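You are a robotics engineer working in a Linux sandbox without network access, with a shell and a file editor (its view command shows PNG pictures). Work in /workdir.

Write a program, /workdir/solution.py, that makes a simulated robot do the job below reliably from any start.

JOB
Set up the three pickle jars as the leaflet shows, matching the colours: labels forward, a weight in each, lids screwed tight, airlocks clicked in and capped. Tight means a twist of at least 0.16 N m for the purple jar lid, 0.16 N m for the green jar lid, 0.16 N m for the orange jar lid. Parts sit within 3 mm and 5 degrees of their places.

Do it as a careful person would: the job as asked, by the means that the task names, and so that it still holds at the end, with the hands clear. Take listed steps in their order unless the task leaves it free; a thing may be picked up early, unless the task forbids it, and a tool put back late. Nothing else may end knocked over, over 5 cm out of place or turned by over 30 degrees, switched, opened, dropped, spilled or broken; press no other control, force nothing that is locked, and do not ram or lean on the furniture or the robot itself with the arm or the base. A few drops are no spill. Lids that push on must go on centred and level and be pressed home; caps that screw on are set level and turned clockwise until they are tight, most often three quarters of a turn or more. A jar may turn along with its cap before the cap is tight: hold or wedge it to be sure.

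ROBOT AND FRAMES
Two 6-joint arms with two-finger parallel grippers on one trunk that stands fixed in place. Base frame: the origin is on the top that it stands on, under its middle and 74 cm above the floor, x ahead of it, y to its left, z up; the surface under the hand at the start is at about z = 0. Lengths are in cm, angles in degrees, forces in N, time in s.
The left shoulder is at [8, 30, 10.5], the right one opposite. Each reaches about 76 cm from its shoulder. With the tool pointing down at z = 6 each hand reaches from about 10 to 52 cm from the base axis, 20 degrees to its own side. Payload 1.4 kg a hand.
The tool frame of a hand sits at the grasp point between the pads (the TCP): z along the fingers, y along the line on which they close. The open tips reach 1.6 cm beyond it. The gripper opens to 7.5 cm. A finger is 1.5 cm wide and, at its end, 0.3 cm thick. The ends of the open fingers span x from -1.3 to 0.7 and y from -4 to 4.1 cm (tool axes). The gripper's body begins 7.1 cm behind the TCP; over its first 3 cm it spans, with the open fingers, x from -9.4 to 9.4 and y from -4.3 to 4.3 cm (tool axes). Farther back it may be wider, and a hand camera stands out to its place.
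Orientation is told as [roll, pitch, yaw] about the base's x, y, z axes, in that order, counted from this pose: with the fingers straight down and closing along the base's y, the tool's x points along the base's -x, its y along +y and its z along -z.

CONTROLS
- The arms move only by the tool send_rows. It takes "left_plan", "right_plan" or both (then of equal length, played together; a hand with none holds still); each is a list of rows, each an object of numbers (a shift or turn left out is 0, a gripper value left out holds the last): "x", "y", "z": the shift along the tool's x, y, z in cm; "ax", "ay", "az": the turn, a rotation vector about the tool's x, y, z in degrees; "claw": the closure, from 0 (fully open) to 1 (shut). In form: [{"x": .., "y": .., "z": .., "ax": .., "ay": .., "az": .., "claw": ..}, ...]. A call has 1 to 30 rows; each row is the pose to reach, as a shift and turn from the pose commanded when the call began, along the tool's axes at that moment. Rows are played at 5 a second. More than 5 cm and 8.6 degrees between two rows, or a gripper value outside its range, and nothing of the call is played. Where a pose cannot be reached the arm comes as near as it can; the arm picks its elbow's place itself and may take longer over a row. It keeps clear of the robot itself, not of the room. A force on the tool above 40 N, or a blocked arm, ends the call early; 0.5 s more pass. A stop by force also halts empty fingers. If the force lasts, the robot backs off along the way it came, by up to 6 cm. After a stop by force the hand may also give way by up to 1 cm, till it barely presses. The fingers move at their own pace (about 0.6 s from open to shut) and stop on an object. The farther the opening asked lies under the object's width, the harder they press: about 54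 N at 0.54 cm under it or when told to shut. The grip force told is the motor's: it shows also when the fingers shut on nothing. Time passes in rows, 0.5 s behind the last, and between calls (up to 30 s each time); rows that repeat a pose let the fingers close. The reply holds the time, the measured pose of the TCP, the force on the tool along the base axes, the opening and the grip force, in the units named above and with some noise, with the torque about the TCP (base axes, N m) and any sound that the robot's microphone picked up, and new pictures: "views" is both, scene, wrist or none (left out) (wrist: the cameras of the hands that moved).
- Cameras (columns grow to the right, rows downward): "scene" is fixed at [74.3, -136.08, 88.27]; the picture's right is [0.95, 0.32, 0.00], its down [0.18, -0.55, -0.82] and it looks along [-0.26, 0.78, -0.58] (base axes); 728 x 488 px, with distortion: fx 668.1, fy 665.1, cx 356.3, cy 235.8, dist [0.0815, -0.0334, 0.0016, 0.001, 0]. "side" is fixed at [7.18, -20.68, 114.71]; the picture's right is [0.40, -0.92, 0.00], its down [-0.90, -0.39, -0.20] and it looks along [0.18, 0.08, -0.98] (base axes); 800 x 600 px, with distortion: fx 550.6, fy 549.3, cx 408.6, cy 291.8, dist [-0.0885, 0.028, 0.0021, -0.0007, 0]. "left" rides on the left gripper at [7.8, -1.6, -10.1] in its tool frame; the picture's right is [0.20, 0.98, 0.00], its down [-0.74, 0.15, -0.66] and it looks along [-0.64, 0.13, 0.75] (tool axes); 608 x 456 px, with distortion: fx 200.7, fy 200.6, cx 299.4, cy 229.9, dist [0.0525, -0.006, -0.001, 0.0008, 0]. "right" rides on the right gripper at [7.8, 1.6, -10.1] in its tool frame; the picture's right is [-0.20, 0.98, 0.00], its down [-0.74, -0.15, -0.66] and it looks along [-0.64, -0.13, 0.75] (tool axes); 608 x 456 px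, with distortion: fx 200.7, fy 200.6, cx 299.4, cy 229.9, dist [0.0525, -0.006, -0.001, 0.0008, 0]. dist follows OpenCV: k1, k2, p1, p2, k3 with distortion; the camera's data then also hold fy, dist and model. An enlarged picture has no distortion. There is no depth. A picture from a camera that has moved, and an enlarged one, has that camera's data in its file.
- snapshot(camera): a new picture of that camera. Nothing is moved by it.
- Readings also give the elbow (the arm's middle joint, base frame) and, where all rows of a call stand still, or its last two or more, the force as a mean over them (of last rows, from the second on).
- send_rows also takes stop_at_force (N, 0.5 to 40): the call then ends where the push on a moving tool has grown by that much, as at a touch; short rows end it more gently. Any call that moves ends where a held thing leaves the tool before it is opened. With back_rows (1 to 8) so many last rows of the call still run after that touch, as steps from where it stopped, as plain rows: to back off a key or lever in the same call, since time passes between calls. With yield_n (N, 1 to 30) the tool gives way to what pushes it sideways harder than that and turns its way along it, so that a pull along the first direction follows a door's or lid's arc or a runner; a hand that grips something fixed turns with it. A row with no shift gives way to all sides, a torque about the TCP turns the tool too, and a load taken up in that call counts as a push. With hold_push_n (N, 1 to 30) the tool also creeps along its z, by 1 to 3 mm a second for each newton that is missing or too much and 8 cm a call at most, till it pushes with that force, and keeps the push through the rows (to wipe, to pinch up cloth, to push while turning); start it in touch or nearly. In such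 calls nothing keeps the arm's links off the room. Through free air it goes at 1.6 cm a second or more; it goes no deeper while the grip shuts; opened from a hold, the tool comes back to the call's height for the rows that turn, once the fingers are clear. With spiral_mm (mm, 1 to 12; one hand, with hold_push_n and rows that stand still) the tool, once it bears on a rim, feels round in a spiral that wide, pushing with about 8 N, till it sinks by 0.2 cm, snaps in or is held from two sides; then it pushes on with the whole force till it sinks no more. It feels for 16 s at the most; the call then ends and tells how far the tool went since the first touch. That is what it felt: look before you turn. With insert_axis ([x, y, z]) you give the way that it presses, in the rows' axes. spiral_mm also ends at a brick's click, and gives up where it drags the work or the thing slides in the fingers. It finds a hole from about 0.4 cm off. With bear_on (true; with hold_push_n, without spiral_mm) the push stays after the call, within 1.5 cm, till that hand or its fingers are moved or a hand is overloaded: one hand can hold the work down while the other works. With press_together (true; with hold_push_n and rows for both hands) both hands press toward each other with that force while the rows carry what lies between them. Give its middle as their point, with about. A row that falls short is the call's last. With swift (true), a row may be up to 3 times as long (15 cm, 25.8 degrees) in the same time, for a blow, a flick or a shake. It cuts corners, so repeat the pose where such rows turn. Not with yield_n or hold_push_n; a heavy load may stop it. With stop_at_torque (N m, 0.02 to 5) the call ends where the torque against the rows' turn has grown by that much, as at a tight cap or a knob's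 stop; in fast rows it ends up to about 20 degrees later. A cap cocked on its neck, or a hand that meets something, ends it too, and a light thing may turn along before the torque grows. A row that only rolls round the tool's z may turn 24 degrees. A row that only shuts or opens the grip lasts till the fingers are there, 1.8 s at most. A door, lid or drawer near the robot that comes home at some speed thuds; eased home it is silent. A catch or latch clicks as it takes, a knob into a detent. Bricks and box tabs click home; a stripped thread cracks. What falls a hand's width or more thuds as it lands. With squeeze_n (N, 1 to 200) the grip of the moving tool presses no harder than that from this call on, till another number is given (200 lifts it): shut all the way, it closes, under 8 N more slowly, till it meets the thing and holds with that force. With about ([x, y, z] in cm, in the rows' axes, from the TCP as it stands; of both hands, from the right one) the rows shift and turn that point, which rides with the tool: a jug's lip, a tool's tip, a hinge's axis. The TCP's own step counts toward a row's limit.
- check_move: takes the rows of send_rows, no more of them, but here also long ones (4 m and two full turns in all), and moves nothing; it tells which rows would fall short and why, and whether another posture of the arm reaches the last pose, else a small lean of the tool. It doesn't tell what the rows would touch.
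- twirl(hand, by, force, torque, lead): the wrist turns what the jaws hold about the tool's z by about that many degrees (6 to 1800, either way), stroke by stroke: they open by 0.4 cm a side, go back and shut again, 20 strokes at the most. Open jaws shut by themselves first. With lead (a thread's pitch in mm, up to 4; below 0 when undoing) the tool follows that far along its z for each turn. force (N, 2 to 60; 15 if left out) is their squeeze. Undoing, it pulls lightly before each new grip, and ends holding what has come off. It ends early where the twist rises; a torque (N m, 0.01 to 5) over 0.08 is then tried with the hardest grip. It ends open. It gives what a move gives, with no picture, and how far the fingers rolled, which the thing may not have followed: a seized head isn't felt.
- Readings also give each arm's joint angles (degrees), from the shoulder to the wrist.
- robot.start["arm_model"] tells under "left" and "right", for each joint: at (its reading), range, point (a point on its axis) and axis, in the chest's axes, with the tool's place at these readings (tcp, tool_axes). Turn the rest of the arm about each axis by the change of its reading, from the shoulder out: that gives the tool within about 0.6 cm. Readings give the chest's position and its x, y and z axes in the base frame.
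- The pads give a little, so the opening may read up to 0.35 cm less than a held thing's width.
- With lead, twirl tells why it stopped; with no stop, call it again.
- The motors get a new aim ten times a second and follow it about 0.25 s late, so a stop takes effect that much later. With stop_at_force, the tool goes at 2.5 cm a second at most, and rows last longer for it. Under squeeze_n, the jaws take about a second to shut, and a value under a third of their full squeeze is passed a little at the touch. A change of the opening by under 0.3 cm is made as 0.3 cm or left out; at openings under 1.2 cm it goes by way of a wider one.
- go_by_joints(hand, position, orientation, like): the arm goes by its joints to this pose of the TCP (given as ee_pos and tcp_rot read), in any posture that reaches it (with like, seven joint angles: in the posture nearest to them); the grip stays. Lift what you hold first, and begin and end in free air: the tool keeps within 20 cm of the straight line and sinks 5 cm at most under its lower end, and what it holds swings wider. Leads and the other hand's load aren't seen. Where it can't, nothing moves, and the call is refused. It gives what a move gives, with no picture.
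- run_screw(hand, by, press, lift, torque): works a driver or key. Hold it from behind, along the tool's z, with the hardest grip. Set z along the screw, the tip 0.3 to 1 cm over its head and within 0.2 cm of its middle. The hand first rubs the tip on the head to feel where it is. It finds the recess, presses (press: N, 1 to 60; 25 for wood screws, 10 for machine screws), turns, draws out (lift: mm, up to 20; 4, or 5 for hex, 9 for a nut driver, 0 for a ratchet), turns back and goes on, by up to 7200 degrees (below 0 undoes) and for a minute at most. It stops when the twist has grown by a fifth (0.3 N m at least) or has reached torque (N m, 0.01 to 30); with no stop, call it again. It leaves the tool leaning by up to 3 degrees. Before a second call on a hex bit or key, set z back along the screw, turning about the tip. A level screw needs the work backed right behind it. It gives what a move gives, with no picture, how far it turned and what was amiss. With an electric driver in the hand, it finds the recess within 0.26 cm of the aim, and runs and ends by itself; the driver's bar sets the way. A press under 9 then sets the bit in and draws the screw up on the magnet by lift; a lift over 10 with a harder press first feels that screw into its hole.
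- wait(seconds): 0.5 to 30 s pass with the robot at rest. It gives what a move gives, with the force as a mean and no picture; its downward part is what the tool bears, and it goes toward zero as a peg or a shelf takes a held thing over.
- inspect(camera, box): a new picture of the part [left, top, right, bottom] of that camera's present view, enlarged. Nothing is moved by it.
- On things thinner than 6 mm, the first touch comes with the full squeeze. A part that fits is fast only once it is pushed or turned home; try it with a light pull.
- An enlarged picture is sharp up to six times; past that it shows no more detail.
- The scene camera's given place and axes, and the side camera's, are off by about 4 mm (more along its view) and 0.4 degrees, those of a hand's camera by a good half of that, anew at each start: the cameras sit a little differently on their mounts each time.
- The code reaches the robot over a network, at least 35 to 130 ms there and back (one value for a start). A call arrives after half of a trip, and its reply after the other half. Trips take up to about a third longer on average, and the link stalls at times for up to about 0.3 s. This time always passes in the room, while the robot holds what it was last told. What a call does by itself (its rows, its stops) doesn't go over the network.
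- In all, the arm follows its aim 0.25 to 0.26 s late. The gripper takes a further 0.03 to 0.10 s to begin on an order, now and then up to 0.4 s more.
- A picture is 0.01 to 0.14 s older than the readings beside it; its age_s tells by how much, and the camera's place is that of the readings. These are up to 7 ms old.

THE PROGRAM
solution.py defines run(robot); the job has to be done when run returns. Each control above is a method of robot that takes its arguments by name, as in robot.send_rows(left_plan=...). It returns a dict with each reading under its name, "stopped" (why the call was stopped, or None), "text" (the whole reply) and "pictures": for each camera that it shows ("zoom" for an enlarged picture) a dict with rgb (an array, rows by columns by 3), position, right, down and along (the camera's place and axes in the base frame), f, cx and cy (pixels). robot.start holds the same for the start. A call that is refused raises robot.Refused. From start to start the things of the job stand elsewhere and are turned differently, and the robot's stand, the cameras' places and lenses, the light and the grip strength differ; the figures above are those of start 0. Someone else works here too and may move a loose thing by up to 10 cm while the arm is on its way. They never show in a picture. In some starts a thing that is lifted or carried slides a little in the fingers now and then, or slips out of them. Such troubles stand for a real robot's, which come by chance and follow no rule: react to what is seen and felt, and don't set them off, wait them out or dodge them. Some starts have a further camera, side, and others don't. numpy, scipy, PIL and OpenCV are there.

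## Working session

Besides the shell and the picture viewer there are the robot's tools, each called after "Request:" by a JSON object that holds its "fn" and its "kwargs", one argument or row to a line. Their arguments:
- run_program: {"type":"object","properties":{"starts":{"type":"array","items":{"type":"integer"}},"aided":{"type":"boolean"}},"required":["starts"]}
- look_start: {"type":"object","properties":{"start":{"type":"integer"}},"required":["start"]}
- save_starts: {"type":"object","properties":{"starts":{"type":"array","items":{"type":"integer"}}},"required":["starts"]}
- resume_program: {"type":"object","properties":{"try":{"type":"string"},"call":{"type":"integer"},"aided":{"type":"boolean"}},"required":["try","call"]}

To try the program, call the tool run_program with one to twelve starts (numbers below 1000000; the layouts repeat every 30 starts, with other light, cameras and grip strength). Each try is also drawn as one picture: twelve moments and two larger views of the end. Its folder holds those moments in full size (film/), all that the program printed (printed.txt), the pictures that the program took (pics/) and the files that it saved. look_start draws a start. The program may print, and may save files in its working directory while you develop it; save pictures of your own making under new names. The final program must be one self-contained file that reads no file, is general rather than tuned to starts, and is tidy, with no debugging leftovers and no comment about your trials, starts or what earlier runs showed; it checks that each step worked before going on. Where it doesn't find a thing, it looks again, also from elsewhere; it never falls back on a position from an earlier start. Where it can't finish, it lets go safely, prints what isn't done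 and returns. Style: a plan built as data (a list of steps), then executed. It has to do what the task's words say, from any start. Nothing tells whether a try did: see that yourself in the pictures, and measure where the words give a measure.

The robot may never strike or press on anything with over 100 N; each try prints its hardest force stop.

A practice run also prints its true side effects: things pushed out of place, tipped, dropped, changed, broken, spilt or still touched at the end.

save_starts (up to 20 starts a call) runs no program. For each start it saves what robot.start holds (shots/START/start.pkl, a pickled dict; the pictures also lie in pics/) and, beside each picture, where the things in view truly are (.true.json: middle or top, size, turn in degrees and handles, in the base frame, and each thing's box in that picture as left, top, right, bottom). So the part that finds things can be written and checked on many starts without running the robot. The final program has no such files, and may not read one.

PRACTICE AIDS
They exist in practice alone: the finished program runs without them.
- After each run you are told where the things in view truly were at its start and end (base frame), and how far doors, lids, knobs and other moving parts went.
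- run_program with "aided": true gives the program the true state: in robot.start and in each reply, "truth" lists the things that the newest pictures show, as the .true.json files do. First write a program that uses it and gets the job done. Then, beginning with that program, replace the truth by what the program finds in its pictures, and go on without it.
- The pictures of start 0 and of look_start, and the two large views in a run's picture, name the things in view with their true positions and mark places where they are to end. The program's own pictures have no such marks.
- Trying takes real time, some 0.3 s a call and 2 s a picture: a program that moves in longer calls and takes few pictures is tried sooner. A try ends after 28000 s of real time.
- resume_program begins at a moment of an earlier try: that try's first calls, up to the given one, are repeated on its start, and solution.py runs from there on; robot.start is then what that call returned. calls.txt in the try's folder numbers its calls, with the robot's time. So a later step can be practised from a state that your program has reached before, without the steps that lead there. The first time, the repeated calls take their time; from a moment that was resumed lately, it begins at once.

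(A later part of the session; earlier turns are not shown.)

```bash
cd /workdir; cat src/d_vision.py src/e_finding.py
```

```text
# ---------------------------------------------------------------- measuring in pictures

# Each colour's hues (where they begin, are sure, and end) and the saturation at which it is sure.
HUES = {'purple': ((270, 288, 342, 356), 0.42), 'green': ((48, 62, 132, 150), 0.42),
        'orange': ((12, 20, 31, 38), 0.5), 'wood': ((24, 32, 48, 58), 0.33)}
ON_TOP = ('top', 'dark', 'bright', 'hollow')  # the looks of pieces that show from above only


def saturation(rgb):
    return np.ptp(rgb, axis=-1) / (rgb.max(-1) + 12)


def tint(rgb, colour, faint=False):
    """How surely (0 to 1) the pixels have this colour, which is faint behind glass."""
    hues, sure = HUES[colour]
    hue = cv2.cvtColor(np.float32(rgb), cv2.COLOR_RGB2HSV)[..., 0] if rgb.size else rgb[..., 0]
    strength = np.interp(saturation(rgb), (0.04, 0.16, sure), (0, 0.7, 1)) if faint else ramp(saturation(rgb), 0.14, sure)
    return np.float32(np.interp(hue, hues, (0, 1, 1, 0)) * strength)


def edge_likeness(look, colour, inner, outer):
    """How well (0 to 1) the colours inside and outside an edge suit a piece with this look."""
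    light = (inner.sum(-1) + 20) / (outer.sum(-1) + 20)
    if look in ('paint', 'pickles', 'wood'):
        colour = 'wood' if look == 'wood' else colour
        return ramp(tint(inner, colour) - tint(outer, colour), 0.12, 0.5)
    if look == 'thin paint':
        return 0.5 * ramp(tint(inner, colour) - tint(outer, colour), 0.1, 0.5)
    if look == 'dark':
        return tint(outer, colour) * ramp(light, 0.87, 0.6)
    if look == 'hollow':
        return 0.5 * tint(outer, 'wood') * ramp(light, 0.92, 0.7)
    if look == 'glass':
        return 0.6 - 0.5 * tint(inner, colour) * ramp(tint(outer, colour), 0.6, 0.2)
    if look == 'label':
        return ramp((inner.min(-1) + 10) / (outer.min(-1) + 10), 1.2, 1.6) * ramp(saturation(outer) - saturation(inner), 0.04, 0.16)
    if look == 'top':
        return tint(inner, colour) * ramp(light, 1.05, 1.2)
    if look == 'bright':
        return ramp(saturation(inner), 0.35, 0.2) * ramp(light, 1.02, 1.15)
    return ramp(saturation(inner), 0.5, 0.35)


def camera_pose(picture):
    u, _, v = np.linalg.svd(np.column_stack([picture['right'], picture['down'], picture['along']]))
    pose = frame(picture['position'])
    pose[:3, :3] = u @ v
    return pose


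class View:
    """A picture with its camera's pose and lens, and the convex point sets that hide parts of it."""

    def __init__(self, picture, pose, balance, screens=()):
        self.image = cv2.GaussianBlur(picture['rgb'].astype(np.float32), (0, 0), 0.7) * np.float32(balance)
        self.size = np.array(self.image.shape[1::-1])
        self.focal = np.array([picture['f'], picture.get('fy', picture['f'])])
        self.centre = np.array([picture['cx'], picture['cy']])
        self.lens = picture.get('dist', (0, 0, 0, 0))[:4]
        self.pose = pose
        self.screens = list(screens)

    def depth(self, points):
        return (points - place(self.pose)) @ self.pose[:3, 2]

    def flat(self, points):
        local = to_local(self.pose, points)
        return local[..., :2] / np.maximum(local[..., 2:], 0.05)

    def pixel(self, points):
        x, y = np.moveaxis(self.flat(points), -1, 0)
        k1, k2, p1, p2 = self.lens
        r2 = np.minimum(x * x + y * y, 4)
        scale = 1 + k1 * r2 + k2 * r2 * r2
        bent = [x * scale + 2 * p1 * x * y + p2 * (r2 + 2 * x * x), y * scale + p1 * (r2 + 2 * y * y) + 2 * p2 * x * y]
        return np.stack(bent, -1) * self.focal + self.centre

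    def shows(self, pixels, margin=3):
        return ((pixels >= margin) & (pixels <= self.size - 1 - margin)).all(-1)

    def sample(self, pixels, image=None):
        image = self.image if image is None else image
        where = pixels.astype(np.float32).reshape(len(pixels), -1, 2)
        values = cv2.remap(image, where, None, cv2.INTER_LINEAR, borderMode=cv2.BORDER_REPLICATE)
        return values.reshape(pixels.shape[:-1] + image.shape[2:])

    def hull(self, points):
        """The points that make the outline of a convex set, in order."""
        points = points[self.depth(points) > 0.8]
        if len(points) < 3:
            return points[:0]
        return points[cv2.convexHull(self.flat(points).astype(np.float32), returnPoints=False)[:, 0]]

    def covers(self, hull, points, margin):
        """Which points appear inside an outline, or within a margin (as an angle in radians) of it."""
        if len(hull) < 3:
            return np.zeros(len(points), bool)
        corners = self.flat(hull)
        outward = unit(np.roll(corners, -1, 0) - corners)[:, ::-1] * [1, -1]
        return (self.flat(points) @ outward.T - (corners * outward).sum(1) < margin).all(1)

    def hides(self, points, margin=0.012):
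        hidden = np.zeros(len(points), bool)
        for screen in self.screens:
            covered = self.covers(self.hull(screen), points, margin)
            if covered.any():
                walls = ConvexHull(screen).equations
                outward = walls[(points @ walls[:, :3].T + walls[:, 3]).argmax(1), :3]
                hidden |= covered & ((outward * unit(place(self.pose) - points)).sum(1) < 0.25)
        return hidden


def turned_away(piece, eye):
    """Whether a piece that shows from one side only has its back to the eye."""
    points, look = piece
    middle = points.mean(0)
    if look == 'label':
        return unit(eye - middle) @ unit(middle * [1, 1, 0]) < 0.3
    return look in ON_TOP and eye[2] < points[:, 2].min() + 1


def outline(view, shape, pose):
    """The outline of a shape: its points in sight, their tangents and pieces, and what share of all they are."""
    hulls = [view.hull(apply(pose, points)) for points, _ in shape.pieces]
    spacing = max(0.06, 2.5 * norm(place(pose) - place(view.pose)) / view.focal[0])
    parts, eye = [np.zeros((0, 7))], to_local(pose, place(view.pose))
    for index, hull in enumerate(hulls):
        if len(hull) < 3 or turned_away(shape.pieces[index], eye):
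            continue
        sides = np.roll(hull, -1, 0) - hull
        ends = np.cumsum(norm(sides))
        along = np.arange(spacing / 2, ends[-1], spacing * (0.4 if shape.pieces[index][1] == 'label' else 1))
        side = np.searchsorted(ends, along)
        tangents = unit(sides[side])
        points = hull[side] + sides[side] - tangents * (ends[side] - along)[:, None]
        keep = np.ones(len(points), bool)
        for other, (_, look) in enumerate(shape.pieces):
            if other != index and look == shape.pieces[index][1] and look not in ('hollow', 'label'):
                keep &= ~view.covers(hulls[other], points, -0.001)
        parts.append(np.c_[points, tangents, np.full(len(points), index)][keep])
    edges = np.vstack(parts)
    seen = view.shows(view.pixel(edges[:, :3])) & ~view.hides(edges[:, :3])
    return edges[seen, :3], edges[seen, 3:6], edges[seen, 6], seen.sum() / max(len(seen), 1)


def edges_across(view, thing, pixels, outward, pieces, reach):
    """The offsets and scores of the edges that lie on short lines across an outline."""
    steps = np.arange(-reach - 4, reach + 5)
    lines = pixels[:, None] + steps[:, None] * outward[:, None]
    along = outward[:, None, ::-1] * [1.5, -1.5]
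    colours = sum(view.sample(lines + k * along) for k in (-1, 0, 1)) / 3
    slope = norm(colours[:, 2:] - colours[:, :-2]) * 160 / (colours[:, 1:-1].max(-1) + 40)
    before, peak, after = slope[:, 2:-4], slope[:, 3:-3], slope[:, 4:-2]
    inner, outer = (colours[:, 1:-7] + colours[:, 2:-6]) / 2, (colours[:, 6:-2] + colours[:, 7:-1]) / 2
    sharpness = peak - np.minimum(slope[:, :-6], slope[:, 6:])
    scores = ramp(np.minimum(sharpness, 3 * sharpness - peak), 3, 14) * (peak > before) * (peak >= after)
    scores *= view.shows(lines[:, 4:-4])
    for index, (_, look) in enumerate(thing.shape.pieces):
        own = pieces == index
        scores[own] *= edge_likeness(look, thing.colour, inner[own], outer[own])
    offsets = steps[4:-4] + 0.5 * (before - after) / np.minimum(before - 2 * peak + after, -1e-6)
    return np.where(scores > 0, offsets, 0), scores.astype(float)


def consensus(offsets, scores, slopes, amounts, blur, draws=600):
    """Of many changes that put a few outline points on edges, the one that puts the most of them there."""
    count, reach = slopes.shape[1], offsets.shape[1] // 2
    if not scores.any():
        return -amounts
    drawn = np.random.default_rng(0).choice(scores.size, (draws, count + 1), p=scores.ravel() / scores.sum())
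    chosen = slopes[drawn // scores.shape[1]] / blur
    stiffness = np.swapaxes(chosen, 1, 2) @ chosen + np.eye(count)
    pull = np.einsum('dpc,dp->dc', chosen, offsets.ravel()[drawn] / blur) - amounts
    changes = np.vstack([np.zeros(count), np.linalg.solve(stiffness, pull[..., None])[..., 0]])
    steps = np.arange(-reach, reach + 1)
    support = np.minimum(scores @ np.exp(-0.5 * ((steps[:, None] - steps) / blur) ** 2), 1)
    expected = np.rint(changes @ slopes.T).astype(int)
    found = support[np.arange(len(slopes)), np.clip(expected, -reach, reach) + reach] * (np.abs(expected) <= reach)
    return changes[(found.mean(1) - 0.003 * np.square(amounts + changes).sum(1)).argmax()]


@dataclass
class Fit:
    pose: np.ndarray
    quality: float  # the share of the visible outline that lies on a suitable edge
    in_sight: float  # the share of the outline that is visible
    by_piece: list  # the quality of each piece's outline
    amounts: np.ndarray
    covariance: np.ndarray


def fit(view, thing, start, freedom, reaches=(20, 10, 5, 3)):
    """Move a thing from a start pose until its outline lies on the picture's edges.

    The columns of freedom are the shifts and turns (in the start's axes) that are one standard deviation.
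    """
    count = freedom.shape[1]

    def pose_at(amounts):
        step = amounts @ freedom.T
        return start @ frame(step[..., :3], step[..., 3:])

    amounts, weights, stiffness = np.zeros(count), np.zeros(1), np.eye(count)
    for reach in reaches:
        pose = pose_at(amounts)
        points, tangents, pieces, in_sight = outline(view, thing.shape, pose)
        if len(points) < 12:
            return Fit(start, 0.0, 0.0, [0.0] * len(thing.shape.pieces), np.zeros(count), np.eye(count))
        pixels = view.pixel(points)
        outward = unit(view.pixel(points + 0.01 * tangents) - pixels)[:, ::-1] * [1, -1]
        offsets, scores = edges_across(view, thing, pixels, outward, pieces, reach)
        nudged = apply(pose_at(amounts + 1e-3 * np.eye(count)), to_local(pose, points))
        slopes = ((view.pixel(nudged) - pixels) * outward).sum(-1).T / 1e-3
        change = consensus(offsets, scores, slopes, amounts, max(reach / 9, 1.0))
        for blur in np.repeat(np.geomspace(max(reach / 6, 1.5), max(reach / 12, 0.8), 3), 2):
            misses = offsets - (slopes @ change)[:, None]
            pulls = scores * np.exp(-0.5 * (misses / blur) ** 2)
            total = pulls.sum(1)
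            weights = total / (total + 0.05)
            weighted = slopes.T * weights / (4 * blur * blur)
            stiffness = weighted @ slopes + np.eye(count)
            change += np.linalg.solve(stiffness, weighted @ ((pulls * misses).sum(1) / (total + 1e-9)) - amounts - change)
        amounts = amounts + change
    by_piece = [weights[pieces == index].sum() / max((pieces == index).sum(), 1) for index in range(len(thing.shape.pieces))]
    due = np.array([look != 'label' for _, look in thing.shape.pieces])[pieces.astype(int)]
    return Fit(pose_at(amounts), weights.sum() / max(due.sum(), 12), in_sight, by_piece, amounts, np.linalg.inv(stiffness))


def freedom(pose, about, axes, shifts, turns):
    """Freedom for a fit: spreads of shifts along the given axes, and of turns round them at a point."""
    axes, lever = pose[:3, :3].T @ axes, to_local(pose, about)
    turning = axes * turns
    return np.block([[axes * shifts, np.radians(np.cross(lever, turning.T).T)], [np.zeros((3, 3)), turning]])


class Calibration:
    """A Kalman filter over both arms' errors and the rack's place, fed with pictures of the rack."""

    def __init__(self, mounts):
        self.mounts = mounts
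        self.state = np.zeros(2 * len(ERROR_SPREAD) + 3)
        self.covariance = np.diag(np.square(2 * ERROR_SPREAD + [1.5, 1.5, 3.0]))

    def errors(self, hand, state=None):
        first = len(ERROR_SPREAD) * (hand == 'right')
        return (self.state if state is None else state)[..., first:first + len(ERROR_SPREAD)]

    def shift(self, hand, state=None):
        """What makes up for the errors in the working posture, where the TCP truly is where it reads."""
        posture = np.array([0, 25, 72.5, 82.5, 0, 0])
        return place(forward(hand, posture) - forward(hand, posture + joint_errors(posture, self.errors(hand, state))))

    def tool(self, hand, reading, state=None):
        """Where the tool truly is when it reads so."""
        joints = backward(hand, reading)
        return moved(forward(hand, joints + joint_errors(joints, self.errors(hand, state))), self.shift(hand, state))

    def joints(self, hand, tool):
        """The joint readings at which the tool truly is there."""
        joints = backward(hand, moved(tool, -self.shift(hand)))
        return joints - joint_errors(joints, self.errors(hand))

    def camera(self, hand, reading, state=None):
        errors = self.errors(hand, state)
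        return self.tool(hand, reading, state) @ frame(errors[..., 12:15], errors[..., 15:]) @ self.mounts[hand]

    def rack(self, state=None):
        x, y, yaw = np.moveaxis((self.state if state is None else state)[..., -3:], -1, 0)
        return frame(np.stack([x, y, 0 * x], -1), yaw[..., None] * Z)

    def learn(self, hand, reading, view, rack):
        """Take in a picture. Returns the rack's pose as this arm has to aim at it from here, or None."""
        states = self.state + 1e-3 * np.vstack([np.zeros(len(self.state)), np.eye(len(self.state))])
        seen = np.linalg.inv(self.camera(hand, reading, states)) @ self.rack(states)
        slopes = between(seen[0], seen[1:]).T / 1e-3
        start = view.pose @ seen[0]
        play = freedom(start, place(view.pose), np.eye(3), [0.06] * 3, [0.2] * 3)
        spread = np.linalg.cholesky(slopes @ self.covariance @ slopes.T + play @ play.T)
        pixels = 2.5 * view.focal[0] * math.sqrt(np.square(spread[:3]).sum()) / norm(place(seen[0]))
        found = fit(view, rack, start, spread, search_reaches(pixels))
        if found.quality < 0.45 or found.in_sight < 0.12:
            return None
        gain = self.covariance @ slopes.T @ np.linalg.inv(spread).T
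        self.state = self.state + gain @ found.amounts
        self.covariance = self.covariance + gain @ (found.covariance - np.eye(6)) @ gain.T
        return self.camera(hand, reading) @ np.linalg.inv(view.pose) @ found.pose


def search_reaches(pixels):
    """Ever shorter search lines for a fit whose start may be so many pixels off."""
    return [reach for reach in (48, 32, 20, 20, 10, 10) if reach < 1.6 * pixels] + [6, 4, 3]


# ---------------------------------------------------------------- finding things in pictures

def stances(kind, tilts=None):
    """The poses in which a thing may rest on the table with its middle over the origin."""
    shape = SHAPES[kind]
    poses = []
    for tilt in tilts or (90 if kind == 'airlock' else 0,):
        yaws = np.arange(0, shape.period if tilt % 180 == 0 else 360, 15.0 if kind in PARTS else 5.0)
        pose = spin(Y, -tilt) @ frame(-shape.middle * Z)
        lowest = min(apply(pose, points)[:, 2].min() for points, _ in shape.pieces)
        poses.append(frame(-lowest * Z, np.outer(yaws, Z)) @ pose)
    return np.concatenate(poses)


@functools.cache
def probes(kind):
    """Points inside the part of a thing that has its colour, and points round that part."""
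    shape = SHAPES[kind]
    pieces = [points for points, look in shape.pieces if look == shape.pieces[0][1]]
    inner = np.vstack([points - 0.35 * np.clip(points - points.mean(0), -1, 1) for points in pieces])
    whole = np.vstack(pieces)
    x, y, _ = np.abs(whole).max(0) + 1.0
    if kind == 'leaflet':
        inner = apply(BOARD @ frame([0, 0, 15.2], 90 * X), border(19.5, 13.7))
        outer = apply(BOARD @ frame([0, 0, 15.2], 90 * X), border(23, 17.2))
    elif kind in ('rack', 'stand'):
        outer = border(x, y) + 0.8 * Z
    else:
        outer = rings(*((x * (1.2 if kind == 'jar' else 1), z) for z in np.quantile(whole[:, 2], (0.2, 0.6))))[::3]
    return np.random.default_rng(0).permutation(inner)[:56], outer


def border(half_x, half_y):
    """Points round a level rectangle."""
    along = np.linspace(-1, 1, 10)
    return np.vstack([grid(along, (-1, 1), (0,)), grid((-1, 1), along, (0,))]) * [half_x, half_y, 0]


def likeness(view, thing):
    """A picture of how much the pixels look like the thing; nothing where they are screened."""
    if thing.kind in ('weight', 'cap', 'leaflet'):
        image = 1.5 * np.log(view.image.min(-1) + 20)
    else:
        image = tint(view.image, thing.colour or 'wood', faint=thing.kind == 'airlock' and thing.colour != 'orange')
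    for screen in view.screens:
        hull = view.hull(screen)
        if len(hull) > 2:
            cv2.fillConvexPoly(image, np.clip(view.pixel(hull), -9999, 9999).round().astype(np.int32), np.nan)
    return np.pad(image, 1, constant_values=np.nan)


def contrasts(view, image, kind, poses, step=1):
    """For each pose, by how much more a likeness picture holds inside the thing than round it."""
    def values(points):
        points = apply(poses, points[::step])
        pixels = np.where(view.depth(points)[..., None] > 1, view.pixel(points), -1)
        x, y = np.moveaxis(np.clip(pixels.round() + 1, 0, view.size + 1).astype(int), -1, 0)
        return np.sort(image[y, x], -1)

    def share(values, part):
        return np.take_along_axis(values, (part * np.isfinite(values).sum(-1, keepdims=True)).astype(int), -1)[..., 0]

    inner, outer = map(values, probes(kind))
    inside = np.mean([share(inner, part) for part in (0.05, 0.15, 0.3, 0.5, 0.7)], 0)
    outside = np.mean([share(outer, part) for part in (0.3, 0.45, 0.6, 0.75, 0.85)], 0)
    in_sight = np.isfinite(inner).mean(-1) * np.isfinite(outer).mean(-1)
    return np.nan_to_num((inside - outside) * ramp(in_sight, 0.1, 1) ** 0.4)


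def likely_poses(view, thing, poses, count, apart):
    """Those of the poses that suit the picture best and lie apart."""
    image = likeness(view, thing)
    poses = poses[view.shows(view.pixel(place(poses)), -view.size.max()) & (view.depth(place(poses)) > 1)]
    if len(poses) > 20000:
        poses = poses[np.argsort(-contrasts(view, image, thing.kind, poses, 7))[:10000]]
    scores = contrasts(view, image, thing.kind, poses)
    ends = apply(poses, np.array([[0, 0, 0], [0, 0, 2 * thing.shape.middle], [thing.shape.period / 40, 0, 0]]))
    chosen = []
    while len(chosen) < count and scores.max(initial=0) > 0.08:
        best = scores.argmax()
        chosen.append(poses[best])
        scores[norm(ends - ends[best]).max(1) < apart] = 0
    return chosen


def spread(poses, spots):
    return moved(poses, spots[:, None]).reshape(-1, 4, 4)


def fit_resting(view, thing, pose, doubt):
    """Fit a thing that rests within about doubt of a pose."""
    middle = place(pose @ frame(thing.shape.middle * Z))
    tilt = 2.5 if thing.kind == 'airlock' else 1.5 if thing.pocket else 0.05
    turn = 0.01 if thing.kind in ROUND else (6 if thing.kind in PARTS else 2.5) * doubt
    far = view.depth(middle) > 40
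    leeway = freedom(pose, middle, np.eye(3), [doubt, doubt, 0.05 if far else 0.3], [tilt, tilt, turn])
    return fit(view, thing, pose, leeway, search_reaches(2 * doubt * view.focal[0] / view.depth(middle)))


def best_of(fits):
    return max(filter(None, fits), key=lambda found: found.quality * found.in_sight ** 0.3, default=None)


def locate(view, thing, poses, count, apart):
    """The best fit of a thing that begins at one of the likeliest of these poses, or None."""
    return best_of(fit_resting(view, thing, pose, apart / 2) for pose in likely_poses(view, thing, poses, count, apart))


def slide(hold, later):
    """How far a thing has slid and turned at the pads from one hold to another."""
    change = between(frame(Z), later @ np.linalg.inv(hold) @ frame(Z))
    return norm(change[:3]), norm(change[3:])


def fit_held(view, thing, tool, hold, first_hold):
    """Fit a thing that may have slid and turned between the pads."""
    pads = tool @ frame(Z)

    def fit_from(pose, play, reaches):
        leeway = freedom(pose, place(pads), tool[:3, :3], [0.3 * play, 0.15, 0.3 * play], [0.4, 3.0 * play, 0.4])
        return fit(view, thing, pose, leeway, reaches)

    slides = grid(np.linspace(-1.2, 1.2, 9), (0,), np.linspace(-1.2, 1.2, 9), (0,), np.linspace(-30, 30, 13), (0,))
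    poses = pads @ frame(slides[:, :3], slides[:, 3:]) @ frame(-Z) @ hold
    unmoved = fit_from(tool @ hold, 1, (20, 10, 6, 4))
    starts = [*moved(tool @ first_hold, np.outer((0, -0.7, -2), Z)), *likely_poses(view, thing, poses, 3, 0.4)]
    others = [fit_from(pose, 2, (48, 32, 20, 10, 6, 4)) for pose in starts]

    def merit(found):
        shift, turn = slide(first_hold, np.linalg.inv(tool) @ found.pose)
        return found.quality * ramp(found.in_sight, 0, unmoved.in_sight + 1e-9) + 0.03 * (found is unmoved) - 0.03 * shift - 0.005 * turn

    return max([unmoved, *others], key=merit)


def face_colours(view, pose, xs, y, zs):
    """The colours on a patch of a thing's front face, and how clearly (0 to 1) the view shows them."""
    points = apply(pose, grid(xs, (y,), zs))
    pixels = view.pixel(points)
    seen = view.shows(pixels) & ~view.hides(points) & (view.depth(points) > 1)
    square_on = unit(points.mean(0) - place(view.pose)) @ pose[:3, 1]
    return view.sample(pixels[:, None])[seen], ramp(square_on, 0.2, 0.55) * ramp(seen.mean(), 0.3, 0.9)


def note_labels(view, jar, found):
    """Add what a fit shows to the evidence for each face of a jar: above 0 if it looks labelled, below if not."""
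    evidence = []
    for pose, outlined in zip(found.pose @ FACES, ramp(np.array(found.by_piece[-4:]), 0.3, 0.6)):
        colours, clarity = face_colours(view, pose, np.linspace(-1.5, 1.5, 9), -2.8, np.linspace(3.5, 4.7, 5))
        evidence.append(clarity and clarity * (2 * outlined - (1 - outlined) * ramp(tint(colours, jar.colour).mean(), 0.2, 0.5)))
    jar.labels = np.clip(jar.labels + np.array(evidence), -1, 2)


def rack_labels(view, pose):
    """For the rack's front and back and each pocket along it, how much the label there has each colour."""
    labels = np.zeros((2, 3, 3))
    for side, pocket in itertools.product(range(2), range(3)):
        colours, clarity = face_colours(view, pose @ spin(Z, 180 * side), POCKETS[pocket] + np.linspace(-3, 3, 25), -4.5,
                                        np.linspace(0.6, 1.9, 6))
        labels[side, pocket] = [clarity and clarity * tint(colours, colour).mean() for colour in COLOURS]
    return labels
```

```bash
cd /workdir; cat src/f_arm.py src/h_bench.py
```

```text
# ---------------------------------------------------------------- driving an arm

GENTLE = 9.0  # the force at which a careful move stops


def rows_to(start, aims):
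    return [dict(zip(('x', 'y', 'z', 'ax', 'ay', 'az'), map(float, row))) for row in between(start, np.array(aims))]


def read_pose(reply, hand):
    pose = frame(reply[f'{hand}_ee_pos'])
    pose[:3, :3] = Rotation.from_euler('xyz', reply[f'{hand}_tcp_rot'], degrees=True).as_matrix()
    return pose @ FINGERS_DOWN


def white_balance(rgb):
    """Channel gains that make the picture's pale parts neutral."""
    pixels = rgb[::3, ::3].reshape(-1, 3) + 1.0
    pixels = pixels[(pixels.max(1) > 60) & (pixels.max(1) < 235)]
    gains = np.ones(3)
    for spread in (0.3, 0.15, 0.08):
        even = pixels * gains
        pale = even[np.ptp(even, axis=1) < spread * even.max(1)]
        if len(pale) > 100:
            gains /= np.median(pale / pale.mean(1, keepdims=True), 0)
    return gains


def zoom_box(view, points, margin=8):
    """The part of a picture, with the picture's proportions, that holds these points."""
    pixels = np.clip(view.pixel(points), 0, view.size)
    share = np.clip(((np.ptp(pixels, axis=0) + 2 * margin) / view.size).max(), 0.17, 1)
    corner = np.clip((pixels.min(0) + pixels.max(0) - share * view.size) / 2, 0, (1 - share) * view.size)
    return [int(value) for value in (*corner, *(corner + share * view.size))]


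class FixedCamera:
    def __init__(self, robot, name):
        self.robot, self.name = robot, name
        self.picture = robot.start['pictures'][name]
        self.balance = white_balance(self.picture['rgb'])
        self.pose = camera_pose(self.picture)

    def look(self, points=None):
        """A view; if points are given, enlarged to their part of the picture."""
        if points is None:
            picture = self.robot.snapshot(camera=self.name)['pictures'][self.name]
        else:
            box = zoom_box(View(self.picture, self.pose, self.balance), points)
            picture = self.robot.inspect(camera=self.name, box=box)['pictures']['zoom']
        return View(picture, self.pose, self.balance)


class Arm:
    """One arm. Its methods take and give true tool poses; its reading is what the motors tell."""

    def __init__(self, robot, hand, calibration):
        self.robot, self.hand, self.calibration = robot, hand, calibration
        self.take(robot.start)
        self.picture = robot.start['pictures'][hand]
        self.balance = white_balance(self.picture['rgb'])
        calibration.mounts[hand] = np.linalg.inv(self.reading) @ camera_pose(self.picture)
        self.held = None
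        self.hold = self.first_hold = None  # the held thing's pose in the tool frame: now, and when it was gripped
        self.calibrated = False
        self.snaps = 0  # how many have been heard
        self.shunned = []  # tool poses from which something has gone wrong

    def take(self, reply):
        self.reading = read_pose(reply, self.hand)
        self.opening = reply[f'{self.hand}_grip_width']
        self.force = np.array(reply[f'{self.hand}_contact_force'])
        self.gripping = reply[f'{self.hand}_finger_force'] > 3

    @property
    def tool(self):
        return self.calibration.tool(self.hand, self.reading)

    @property
    def joints(self):
        return backward(self.hand, self.reading)

    @property
    def load(self):
        """The pose of the held thing."""
        return self.tool @ self.hold

    def pushing(self, force):
        """Options that keep a push straight down through a call."""
        return {'hold_push_n': force, 'insert_axis': (-self.reading[2, :3]).tolist()}

    def send(self, rows, **options):
        """Play rows. Returns why they were stopped, or None."""
        reply = self.robot.send_rows(**{f'{self.hand}_plan': rows}, **options)
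        self.take(reply)
        self.snaps += 'snap' in reply['text'].partition('heard:')[2].partition('\n')[0]
        return reply['stopped']

    def follow(self, tools, **options):
        """Go through these poses. Returns why the arm stopped short, or None."""
        aims = forward(self.hand, self.calibration.joints(self.hand, tools))
        stopped = None
        while len(aims) and not stopped:
            aims = np.concatenate([line(*pair, 4, 8) for pair in zip([self.reading, *aims], aims)])
            stopped = self.send(rows_to(self.reading, aims[:30]), **options)
            aims = aims[30:]
        return stopped

    def move(self, tool, step=1.0, **options):
        return self.follow(line(self.tool, tool, step), **options)

    def settle(self, tool, tolerance):
        """Go gently to a pose close by, and correct until the readings agree with it."""
        stops = 0
        for _ in range(7):
            way, off = between(self.tool, tool), place(tool) - place(self.tool)
            if stops == 3 or norm(off[:2]) < tolerance and abs(off[2]) < max(tolerance, 0.15) and norm(way[3:]) < 1:
                break
            share = max(0.5, 1 - 0.12 / max(norm(off), 0.01))
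            stops += bool(self.move(self.tool @ frame(share * way[:3], way[3:]), 0.5, stop_at_force=GENTLE))
            self.check_load()
        if norm(place(tool) - place(self.tool)) > tolerance + 0.3:
            raise Trouble(f'the {self.hand} hand is held back')

    def press(self, force):
        self.send([{}] * 6, **self.pushing(force))

    def bear_down(self, most):
        """Press straight down, ever harder, until there is a snap or the force is most; then ease off."""
        start, joints, snaps = self.reading, self.joints, self.snaps
        aim = start
        for force in np.arange(4, 1.8 * most, 2.5):
            aim, before = strained(self.hand, joints, -force * Z), aim
            if self.send(rows_to(before, [aim] * 3)):
                return
            if self.snaps > snaps or self.force[2] > most:
                break
        self.send(rows_to(aim, line(aim, start, 0.3, 1.0)[-30:]))

    def withdraw(self, way):
        """Move off by a shift, also after a push that has left the arm strained."""
        goal = moved(self.tool, way)
        if not self.move(goal) and norm(place(self.tool) - place(goal)) > 0.4:
            self.move(goal)

    def set_opening(self, width):
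        if abs(self.opening - width) > 0.15:
            self.send([{'claw': float(np.clip(1 - width / FULLY_OPEN, 0, 1))}] * 2)

    def grip(self, thing, squeeze):
        """Shut the fingers. True if they stop at the thing's width."""
        self.send([{'claw': 1.0}] * 5, squeeze_n=squeeze)
        return abs(self.opening - thing.shape.grip_width + 0.1) < 0.4

    @property
    def has_lost_load(self):
        return self.held is not None and self.opening < 0.6 * self.held.shape.grip_width

    def check_load(self):
        if self.has_lost_load:
            raise Trouble(f'the {self.held} has slipped out of the fingers')

    def look(self, points=None):
        """A view from the hand's camera; if points are given, enlarged to their part of the picture."""
        if points is None:
            picture = self.robot.snapshot(camera=self.hand)['pictures'][self.hand]
        else:
            whole = View(self.picture, self.calibration.camera(self.hand, self.reading), self.balance)
            picture = self.robot.inspect(camera=self.hand, box=zoom_box(whole, points))['pictures']['zoom']
        self.reading = camera_pose(picture) @ np.linalg.inv(self.calibration.mounts[self.hand])
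        return View(picture, self.calibration.camera(self.hand, self.reading), self.balance)

    def screens(self):
        """Convex point sets that make up the arm."""
        upper, fore, wrist, _ = links(self.hand, backward(self.hand, self.tool))
        hand = (*finger_points(self.opening), grid((-9.8, 0.5), (-4.4, 4.4), (-7.2, -9.3)), rings((3, -9), (3, -19)) - 4.4 * X)
        return [apply(self.tool, points) for points in hand] + [
            apply(wrist, grid((-9, 3), (-3, 3), (-2, 10))), apply(fore, rings((3.5, -3), (3.5, FOREARM + 3))),
            apply(upper, rings((4, -3), (4, UPPER_ARM + 3))), BASES[self.hand] + rings((5, -10.5), (5, 3))]


# ---------------------------------------------------------------- the work top: what is where, and getting about

PARKING = 20
# The quality of a fit from which a thing counts as seen where it is expected.
SEEN = {'jar': 0.33, 'weight': 0.5, 'lid': 0.42, 'airlock': 0.3, 'cap': 0.45, 'rack': 0.45, 'stand': 0.55, 'leaflet': 0.6}


def parked(hand, outward):
    """The tool's pose with the arm drawn in and turned so far away from the other."""
    return forward(hand, np.array([outward if hand == 'left' else -outward, -20, 100, 75, 0, 0.0]))


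def fence_round(points, margin):
    """Walls at a margin round points of the table."""
    corners = cv2.convexHull(np.float32(points[:, :2]))
    corners = np.pad(cv2.approxPolyDP(corners, 3, True)[:, 0], ((0, 0), (0, 1)))
    return [block(200, 20, 0, 100).at(frame(corner, bearing(onward - corner) * Z) @ frame(-(20 + margin) * Y))
            for corner, onward in zip(corners, np.roll(corners, -1, 0))]


class Bench:
    def __init__(self, robot):
        self.robot = robot
        self.calibration = Calibration({})
        self.arms = {hand: Arm(robot, hand, self.calibration) for hand in BASES}
        self.things = []
        self.walls = []
        self.unseen = []  # solids that stand in for things not found yet
        self.random = np.random.default_rng(0)

    def find(self, kind, colour=None):
        return [thing for thing in self.things if thing.kind == kind and colour in (None, thing.colour)]

    def besides(self, *things):
        return [other for other in self.things if other not in things]

    def other(self, arm):
        return next(other for other in self.arms.values() if other is not arm)

    def arm_for(self, point):
        """The arm that best takes a look at a point."""
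        return min(self.arms.values(), key=lambda arm: norm(point - BASES[arm.hand]) + 25 * (not arm.calibrated))

    def fence_in(self):
        """The room's walls are not measured: the arms stay over the part of the table that is in use."""
        known = [thing.middle for thing in self.things]
        for hand, base in BASES.items():
            known += [place(tool) + rings((5, 0)) for tool in (read_pose(self.robot.start, hand), parked(hand, PARKING))]
            known.append(base + rings((9, 0)))
        self.walls = fence_round(np.vstack(known), 13)

    def solids(self, arm, things=None):
        """All that an arm has to keep clear of: as it is now, or among the given things with the other arm parked."""
        other = self.other(arm)
        tool = other.tool if things is None else parked(other.hand, PARKING)
        balls = np.vstack([arm_balls(other.hand, backward(other.hand, tool)), carried(tool, np.array([(-1, 0, -8, 11.0)]))])
        return (ROBOT_SOLIDS + self.walls + self.unseen + [drum(radius, -radius, radius).at(frame(middle)) for *middle, radius in balls]
                + solids_of(self.besides(arm.held) if things is None else things))

    def travel(self, arm, goal):
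        way = route(arm, goal, self.solids(arm), self.random)
        if way is None:
            arm.shunned.append(goal)
            raise Trouble(f'the {arm.hand} arm has no clear way')
        stopped = arm.follow(way)
        arm.check_load()
        for tolerance in (0.3, 1.0):
            if not stopped and norm(place(arm.tool) - place(goal)) > tolerance:
                stopped = arm.move(goal)
        if stopped or norm(place(arm.tool) - place(goal)) > 1.5:
            raise Trouble(f'the {arm.hand} arm did not get there: {stopped}')

    def rise(self, arm):
        """Lift the tool over all that stands near it."""
        near = [thing.points() for thing in self.besides(arm.held) if thing.kind in PARTS and norm(thing.middle - place(arm.tool)) < 15]
        height = max([9.6] + [points[:, 2].max() for points in near]) + 3 + 5 * (arm.held is not None) - place(arm.tool)[2]
        if height > 0:
            arm.follow(within_limits(arm, line(arm.tool, moved(arm.tool, height * Z))))

    def park(self, arm, outward=PARKING):
        if norm(place(arm.tool) - place(parked(arm.hand, outward))) > 3:
            self.travel(arm, parked(arm.hand, outward))

    def engage(self, arm):
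        """Get an arm ready for work: the other one out of the way, and its own errors known."""
        self.park(self.other(arm))
        if not arm.calibrated:
            self.calibrate(arm)

    def viewpoint(self, arm, point, distance, azimuth, tilt):
        """A tool pose with a clear view of a point, about so far ahead of the fingers and pointing about so."""
        heading = bearing(point - BASES[arm.hand])
        azimuths, tilts, distances = grid(heading + np.arange(-120, 121, 15), np.arange(-10, 71, 10),
                                          distance * np.array([1, 0.7, 1.4, 2])).T
        tools = frame(point) @ facing(azimuths, tilts) @ frame(-distances[:, None] * Z)
        solids = self.solids(arm)
        least = 1.5 if arm.calibrated else 3.5
        cost = hardship(arm, tools, arm.opening, solids, least=least, easy=least + 1.5)
        cost += np.abs(wrapped(azimuths - azimuth)) / 25 + np.abs(tilts - tilt) / 15 + 2 * np.abs(np.log(distances / distance))
        able = np.flatnonzero(np.isfinite(cost))
        if not len(able):
            raise Trouble(f'the {arm.hand} arm cannot get a view of it')
        eyes = place(tools[able] @ self.calibration.mounts[arm.hand])
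        rays = point + np.linspace(0.05, 1, 20)[:, None] * (eyes[:, None] - point)
        others = [solid for solid in solids if solid.distance(point) > 1.0]
        cost[able] += 5 * ramp(clearance(np.pad(rays, ((0, 0), (0, 0), (0, 1))), others), 2, 0)
        return tools[cost.argmin()]

    def face(self, arm, point, distance, azimuth=None, tilt=30):
        """Bring an arm's camera to a view of a point, by default from the side of the arm's base."""
        azimuth = bearing(point - BASES[arm.hand]) if azimuth is None else azimuth
        self.travel(arm, self.viewpoint(arm, point, distance, azimuth, tilt))

    def screens(self, thing):
        """All that may hide a thing."""
        screens = [rings((4.5, 0), (4.5, 6))] + [screen for arm in self.arms.values() for screen in arm.screens()]
        for arm in self.arms.values():
            if arm.held:
                arm.held.pose = arm.load
        for other in self.besides(thing):
            below = thing.pocket and other.pocket == thing.pocket and other.shape.seat < thing.shape.seat
            if not below and (other.kind not in ('rack', 'stand') or thing.kind == 'stand'):
                points = other.points()
                if other.kind == 'leaflet':
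                    points = points[points[:, 2] > 4]
                screens.append(np.maximum(points, [-np.inf, -np.inf, RACK_TOP]) if other.pocket else points)
        return screens

    def view(self, eye, thing, points=None):
        """A view of a thing from an arm or a fixed camera; if points are given, enlarged to their part of the picture."""
        view = eye.look(points)
        view.screens = self.screens(thing)
        return view

    def sight_rack(self, arm):
        """The rack's pose as the arm has to aim at it from here, or None; each sighting improves the calibration."""
        rack, = self.find('rack')
        view = self.view(arm, rack)
        local = self.calibration.learn(arm.hand, arm.reading, view, rack)
        rack.pose = self.calibration.rack()
        return local

    def calibrate(self, arm):
        """Look at the rack with the wrist in many postures."""
        rack, = self.find('rack')
        sightings = 0
        for along, distance, azimuth, tilt in ((0, 20, 0, 35), (0, 16, -60, 25), (-6, 12, -90, 45), (6, 12, -20, 55),
                                               (-5, 12, 0, 10), (6, 12, 50, 45), (0, 16, 90, 25), (0, 14, 20, 20)):
            point = place(rack.pose @ frame([along, 0, 2]))
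            self.face(arm, point, distance, bearing(point - BASES[arm.hand]) + azimuth, tilt)
            sightings += self.sight_rack(arm) is not None
        if sightings < 4:
            raise Trouble(f'the {arm.hand} hand camera does not make out the rack')
        arm.calibrated = True

    def measure(self, eye, thing, doubt=1.0):
        """Measure a thing that lies within a few times doubt of where it was. Returns its pose as it is seen, or None."""
        middle, points = thing.middle, thing.points()
        view = self.view(eye, thing, points + 1.5 * doubt * np.sign(points - middle))
        turns = doubt * np.linspace(-36, 36, 7) if thing.shape.period > 1 or lean(thing.pose) > 30 else np.zeros(1)
        poses = spread(turned(thing.pose, np.outer(turns, Z), middle), grid(*2 * [doubt * np.linspace(-2.5, 2.5, 15)], (0,)))
        found = best_of([fit_resting(view, thing, thing.pose, doubt), locate(view, thing, poses, 3, 0.8 * doubt)])
        if found.quality < SEEN[thing.kind] or found.in_sight < 0.25:
            return None
        if thing.kind == 'jar':
            note_labels(view, thing, found)
        if not thing.pocket:
            thing.pose = found.pose
            thing.pose = moved(found.pose, (middle - thing.middle) * Z)
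        return found.pose

    def measure_held(self, arm):
        """Measure how the held thing sits in the fingers. True if it is seen there."""
        arm.check_load()
        thing = arm.held
        thing.pose = arm.load
        view = arm.look(thing.points() + np.sign(thing.points() - thing.middle))
        view.screens = arm.screens()[:4]
        found = fit_held(view, thing, arm.tool, arm.hold, arm.first_hold)
        if found.quality < SEEN[thing.kind]:
            return False
        hold = np.linalg.inv(arm.tool) @ found.pose
        if thing.kind == 'jar':
            note_labels(view, thing, found)
            if max(found.by_piece[-4:]) < 0.5 and (found.quality < 0.55 or slide(arm.hold, hold)[0] < 0.8):
                return False
        thing.pose, arm.hold = found.pose, hold
        return True
```

```bash
cd /workdir; cat src/g_planning.py
```

```text
# ---------------------------------------------------------------- planning

AZIMUTHS = np.arange(0, 360, 10.0)
REGRASP_COST = 3.0
RISE = {'jar': 7.0, 'weight': 4.5, 'lid': 4.0, 'airlock': 4.5, 'cap': 4.0, 'stand': 4.0}
OPENING = {'jar': 7.5, 'weight': 3.6, 'lid': 7.5, 'airlock': 4.5, 'cap': 5.4, 'stand': 6.2}
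# Where a finger hooks a thing to drag it: how far behind its middle, how high, and how far the tip goes beyond.
HOOKS = {'weight': (0.7, 2.45, 1.0), 'lid': (0.97, 2.4, 1.0), 'airlock': (0.5, 2.9, 1.8), 'cap': (1.88, 1.6, 1.0)}


def grasps(thing):
    """The tool poses that can hold a thing, in the thing's frame, and how little each is liked."""
    if thing.kind == 'airlock':
        azimuths, tilts, rolls = grid((180,), np.r_[19:162:7], (0, 180)).T
    else:
        sides = {'jar': (0, 90, 180, 270), 'stand': (0, 180)}.get(thing.kind, (0,))
        azimuths, tilts, rolls = grid(sides, np.r_[{'jar': 10, 'weight': 5}.get(thing.kind, -20):46:5, 48, 51], (0,)).T
    liking = 0.025 * np.abs(tilts - {'jar': 20, 'weight': 22, 'airlock': 70}.get(thing.kind, 15))
    return frame(thing.shape.grip_z * Z) @ facing(azimuths, tilts, rolls) @ frame(-Z), liking


def blindness(thing):
    """The extra cost of each grasp for fitting a part: in the hand, a jar is measured by its label."""
    return 12 * (grasps(thing)[0][:, 1, 0] > -0.3) * (thing.kind == 'jar')


def likenesses(thing, pose):
    """The pose and those that look the same."""
    if thing.kind in ('jar', 'stand'):
        return pose[None]
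    if not 45 < lean(pose) < 135:
        return pose @ spin(Z, AZIMUTHS)
    return pose @ spin(Z, bearing(pose[2, :2]) + np.arange(-24, 25, 6))


def resting(thing, spots, yaws):
    """The poses, by spot and yaw, of a thing that lies on the table with its middle over the spots."""
    poses = frame(np.pad(spots, ((0, 0), (0, 1)))[:, None], np.outer(yaws, Z))
    if thing.kind == 'airlock':
        return poses @ frame(thing.shape.grip_width / 2 * Z, -90 * Y) @ frame(-thing.shape.middle * Z)
    return poses


def as_balls(points):
    return np.concatenate([points, np.zeros(points.shape[:-1] + (1,))], -1)


def room_round(thing, poses, solids):
    return clearance(as_balls(apply(poses, thing.points(np.eye(4)))), solids)


def hardship(arm, tools, opening, solids, least=0.35, easy=2.0):
    """How awkward each tool pose is: 0 with room all round, infinite out of reach or nearer than least to anything."""
    stack = tools.reshape(-1, 4, 4)
    if not len(stack):
        return np.zeros(0)
    joints = arm.calibration.joints(arm.hand, stack)
    room = np.minimum(joints - JOINT_LOW, JOINT_HIGH - joints).min(-1)
    cost = np.where(room > min(14 * least, 5), 1.5 * ramp(room, 15, 0) + np.abs(joints[:, 4:]) @ [0.005, 0.003], np.inf)
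    for shunned in arm.shunned:
        cost += 2 * (norm(place(stack) - place(shunned)) < 8) * ramp(norm(stack[:, :3, :3] - shunned[:3, :3]).max(1), 0.5, 0)
    able = np.flatnonzero(np.isfinite(cost))
    for some in np.array_split(able, 1 + len(able) // 400) if len(able) else ():
        gap = least_gap(arm, stack[some], joints[some], opening, solids, None, easy)
        cost[some] += np.where(gap < least, np.inf, 4 * ramp(gap, easy, 0) ** 2)
    return cost.reshape(tools.shape[:-2])


def least_gap(arm, tools, joints, opening, solids, load, enough):
    """The gap that arm, hand and load leave. The fingertips may come closer to the table than the rest."""
    own = hand_balls(arm.hand, opening)
    hand = carried(tools, own if load is None else np.vstack([own, as_balls(load)]))
    balls = np.concatenate([hand, arm_balls(arm.hand, joints)], 1)
    over_table = balls[..., 2] - balls[..., 3]
    over_table[:, np.flatnonzero(own[:, 2] > 0)] *= 3
    from_upper_arm = apply(np.linalg.inv(links(arm.hand, joints)[0]), hand[..., :3])
    from_upper_arm[..., 2] -= np.clip(from_upper_arm[..., 2], 0, UPPER_ARM)
    return np.min([clearance(balls, solids, enough), over_table.min(1),
                   (norm(from_upper_arm) - hand[..., 3] - 4.5).min(1)], 0)


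def grasp_costs(arm, thing, poses, solids):
    """How awkward it is to come down on a thing at each of these poses with each grasp."""
    holds, liking = grasps(thing)
    tools = poses[:, None] @ holds
    cost = np.zeros(tools.shape[:2]) + liking + (0 if arm.calibrated else 1.5)
    for share in (0, 1, 0.5):
        able = np.isfinite(cost)
        raised = moved(tools[able], share * RISE[thing.kind] * Z)
        cost[able] += hardship(arm, raised, OPENING[thing.kind], solids) * (1 if share == 0 else 0.3)
    return cost


def placing_costs(arm, thing, poses, solids):
    """The same for bringing the thing there, which takes room for the thing itself."""
    room = room_round(thing, poses, solids)
    return grasp_costs(arm, thing, poses, solids) + np.where(room < 0.3, np.inf, 3 * ramp(room, 3.5, 0))[:, None]


def taking_cost(thing, solids):
    return min(grasp_costs(arm, thing, likenesses(thing, thing.pose), solids[arm]).min() for arm in solids)


def onward_costs(thing, rests, parking, ending):
    """For each resting pose, the cost of going on from it or from one that looks the same."""
    onward = np.min([(parking[arm] + ending[arm].min(0)).min(1) for arm in parking], 0).reshape(rests.shape[:2])
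    if thing.kind in ROUND:
        onward[:] = onward.min(1, keepdims=True)
    return onward.ravel()


@dataclass
class Move:
    """Taking a thing up at one pose and bringing it to another."""
    arm: Arm
    start: np.ndarray
    grasp: np.ndarray
    end: np.ndarray
    cost: float  # of this move and of those that have to follow
    final: bool

    @property
    def tools(self):
        return np.array([self.start, self.end]) @ self.grasp


def cheapest_move(thing, goals, extras, rests, solids):
    """The first move of the easiest way to one of the goals, by way of up to two resting poses; or None.

    There are extra costs by goal and grasp, and each arm has its own solids.
    """
    holds, _ = grasps(thing)
    starts = likenesses(thing, thing.pose)
    taking = {arm: grasp_costs(arm, thing, starts, solids[arm]) for arm in solids}
    if not any(np.isfinite(costs).any() for costs in taking.values()):
        return None

    def best(ends, costs, final):
        totals = {arm: taking[arm].min(0) + costs[arm].min(0) for arm in solids}
        arm = min(solids, key=lambda arm: totals[arm].min())
        hold = totals[arm].argmin()
        return Move(arm, starts[taking[arm][:, hold].argmin()], holds[hold], ends[costs[arm][:, hold].argmin()],
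                    totals[arm][hold], final)

    ending = {arm: placing_costs(arm, thing, goals, solids[arm]) + extras for arm in solids}
    move = best(goals, ending, True)
    least = sum(min(costs.min() for costs in both.values()) for both in (taking, ending))
    if move.cost > least + REGRASP_COST and len(rests):
        parking = {arm: placing_costs(arm, thing, rests.reshape(-1, 4, 4), solids[arm]) for arm in solids}
        for _ in range(2):
            onward = onward_costs(thing, rests, parking, ending) + REGRASP_COST
            ending = {arm: parking[arm] + onward[:, None] for arm in solids}
            move = min(move, best(rests.reshape(-1, 4, 4), ending, False), key=lambda move: move.cost)
    return move if np.isfinite(move.cost) else None


@dataclass
class Drag:
    """Pulling a thing along the table with the back of a shut finger."""
    arm: Arm
    hook: np.ndarray  # the tool's pose, counted from the spot under the thing's middle
    pull: np.ndarray  # the finger's way in one stroke
    gain: np.ndarray  # the thing's way in one stroke
    tools: np.ndarray  # on the thing, raised over it, and along the stroke
    cost: float


def hooks(thing, heading):
    """Tool poses that hook a thing's far edge or bear on its top, counted from the spot under its middle.

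    With them come their costs, and the finger's and the thing's way in one stroke.
    """
    behind, height, beyond = HOOKS[thing.kind]
    out = spin(Z, heading)[:3, 0]
    contact, pull, gain = behind * out, -4 * out, -3.3 * out
    if thing.kind == 'airlock':
        axis = unit(thing.pose[:3, 2] * [1, 1, 0])
        if abs(axis @ out) > 0.85:
            contact, beyond = axis * (3.35 if axis @ out > 0 else -1.05), 1.0
        else:
            contact, pull, gain = contact + axis, -3 * out, -1.7 * unit(out - axis * (axis @ out))
    tilts, rolls, hooked = grid((50, 56, 62, 66, 70, 73), (-90, 90), (1, 0)).T
    offsets = np.outer(np.sign(rolls) * (0.3 + 0.115 * beyond * hooked), Y) + np.outer(beyond * hooked - 1.6, Z)
    tools = frame(np.outer(hooked, contact) + height * Z) @ facing(heading, tilts, rolls) @ frame(offsets)
    return tools, 0.03 * tilts + 8 * (1 - hooked), pull, gain


def cheapest_drag(thing, solids):
    """The first stroke of the easiest drag toward a place where the thing can be taken up; or None."""
    if thing.kind not in HOOKS or np.isfinite(taking_cost(thing, solids)):
        return None
    drags, spot = [], thing.middle * [1, 1, 0]
    for arm, turn in itertools.product(solids, range(-60, 61, 10)):
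        way = spot - BASES[arm.hand]
        choices, costs, pull, gain = hooks(thing, bearing(way) + turn)
        tools = moved(choices[:, None], spot + 0.4 * Z + np.outer((0, 0, 0.5, 1), pull))
        tools[:, 1] = turned(tools[:, 1], np.degrees(3.1) * np.cross(way, Z) / norm(way) ** 2, BASES[arm.hand])
        raised = [solid.at(frame(0.8 * Z)) for solid in solids[arm]]
        costs += hardship(arm, tools, 0, raised, least=0.2) @ [1, 0.3, 0.15, 0.15]
        if np.isfinite(costs.min()):
            poses = moved(thing.pose, np.outer(np.arange(1, 9), gain))
            free = np.minimum.accumulate(room_round(thing, poses, solids[arm])) > 0.3
            taking = [grasp_costs(arm, thing, likenesses(thing, pose), solids[arm]).min() for pose in poses[free]]
            nearer = norm(way) - norm(way + gain)
            onward = np.min(taking + np.arange(len(taking)), initial=30 - 3 * nearer if free[0] and nearer > 0.5 else np.inf)
            drags.append(Drag(arm, choices[costs.argmin()], pull, gain, tools[costs.argmin()], costs.min() + onward))
    return min((drag for drag in drags if np.isfinite(drag.cost)), key=lambda drag: drag.cost, default=None)


def within_limits(arm, tools):
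    """The poses, or those near them that the arm can take."""
    shift = arm.calibration.shift(arm.hand)
    joints = np.clip(backward(arm.hand, moved(tools, -shift), JOINT_LOW[2] + 3), JOINT_LOW + 3, JOINT_HIGH - 3)
    return moved(forward(arm.hand, joints), shift)


def sweep(arm, start, end, parts):
    """Poses between two, swinging round the arm's base and about the vertical, so that a load stays upright."""
    ends = moved(np.array([start, end]), -BASES[arm.hand])
    headings = bearing(place(ends))
    ends = spin(-Z, headings) @ ends
    twists = wrapped(bearing(ends[:, :3, 1]) - 90)
    first, last = spin(-Z, twists) @ frame(-place(ends)) @ ends
    share = np.c_[1 - parts, parts]
    tools = frame(share @ place(ends), np.outer(share @ twists, Z)) @ first @ frame(turn=np.outer(parts, between(first, last)[3:]))
    return moved(spin(Z, share @ headings) @ tools, BASES[arm.hand])


def leg(arm, start, end):
    """Poses from one to another: in a sweep if there is a load and the joints allow, else straight by the joints."""
    first, last = backward(arm.hand, start), backward(arm.hand, end)
    count = math.ceil(max(np.abs(last - first).max() / 5, norm(place(end) - place(start)) / 2, 1))
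    for _ in range(2):
        parts = np.linspace(0, 1, count + 1)
        tools = forward(arm.hand, np.linspace(first, last, count + 1))
        if arm.held:
            swept = sweep(arm, start, end, parts)
            joints = backward(arm.hand, swept[1:-1])
            if ((joints > JOINT_LOW) & (joints < JOINT_HIGH)).all() and (np.abs(np.diff(joints, axis=0)) < 20).all():
                tools = swept
        steps = between(tools[:-1], tools[1:])
        count = math.ceil(count * max(norm(steps[:, :3]).max() / 2.8, norm(steps[:, 3:]).max() / 7, 1))
    return tools[1:]


def route(arm, goal, solids, random):
    """The best of several ways from where the tool is to a goal, or None."""
    start = arm.tool
    load = arm.held.points(arm.hold) if arm.held else None

    def gaps(tools):
        return least_gap(arm, tools, backward(arm.hand, tools), arm.opening, solids, load, 3.0)

    def rate(*stops):
        """By how much a way through these poses comes too near to anything, its cost, and its poses."""
        tools = np.concatenate([leg(arm, *pair) for pair in zip(stops, stops[1:])])
        gap = gaps(tools)
        if gap.min() < min(0.8, end_gaps.min() - 0.2) or (gap < 0).sum() > 2:
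            return np.inf, np.inf, tools
        cost = 0.03 * len(tools) + 0.5 * (ramp(gap, 3, 0) ** 2).sum()
        if arm.held:
            leaning = lean(tools @ arm.hold).max() - lean(ends @ arm.hold).max()
            cost += 0.1 * place(tools)[:, 2].max() + 0.05 * leaning
            if arm.held.kind == 'jar' and leaning > 12:
                return np.inf, np.inf, tools
        wanted = np.minimum(1.5, (end_gaps + 0.25 * norm(place(tools)[:, None] - place(ends))).min(1) - 0.15)
        return np.maximum(wanted - gap, 0).sum(), cost, tools

    def above(tool, z):
        return within_limits(arm, moved(tool, max(0, z - place(tool)[2]) * Z))

    def beside(tool):
        tilted = tool @ spin(Y, 0 if arm.held and arm.held.kind == 'jar' else random.normal(0, 8))
        return within_limits(arm, moved(swung(tilted, random.normal(0, 15)), random.normal(3 * Z, random.uniform(2, 8))))

    ends = np.array([start, goal])
    end_gaps, height = gaps(ends), place(ends)[:, 2].max()
    ways = [rate(start, goal)] + [rate(start, above(start, height + more), above(goal, height + more), goal)
                                  for more in (0.5, 3, 6, 10, 15, 22)]
    trees = [[[start]], [[goal]]]  # the clear ways that have been found from either end
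    for count in range(600):
        if min(way[0] for way in ways) <= 0.01 * count:
            break
        own, others = trees[count % 2], trees[1 - count % 2]
        path = own[random.integers(len(own))]
        path = path + [beside(path[-1])]
        if rate(*path[-2:])[0] < 0.1 + 0.005 * count:
            own.append(path)
            stops = path + others[random.integers(len(others))][::-1]
            ways.append(rate(*(stops[::-1] if count % 2 else stops)))
    _, cost, tools = min(ways, key=lambda way: 10 * way[0] + way[1])
    return tools if np.isfinite(cost) else None
```

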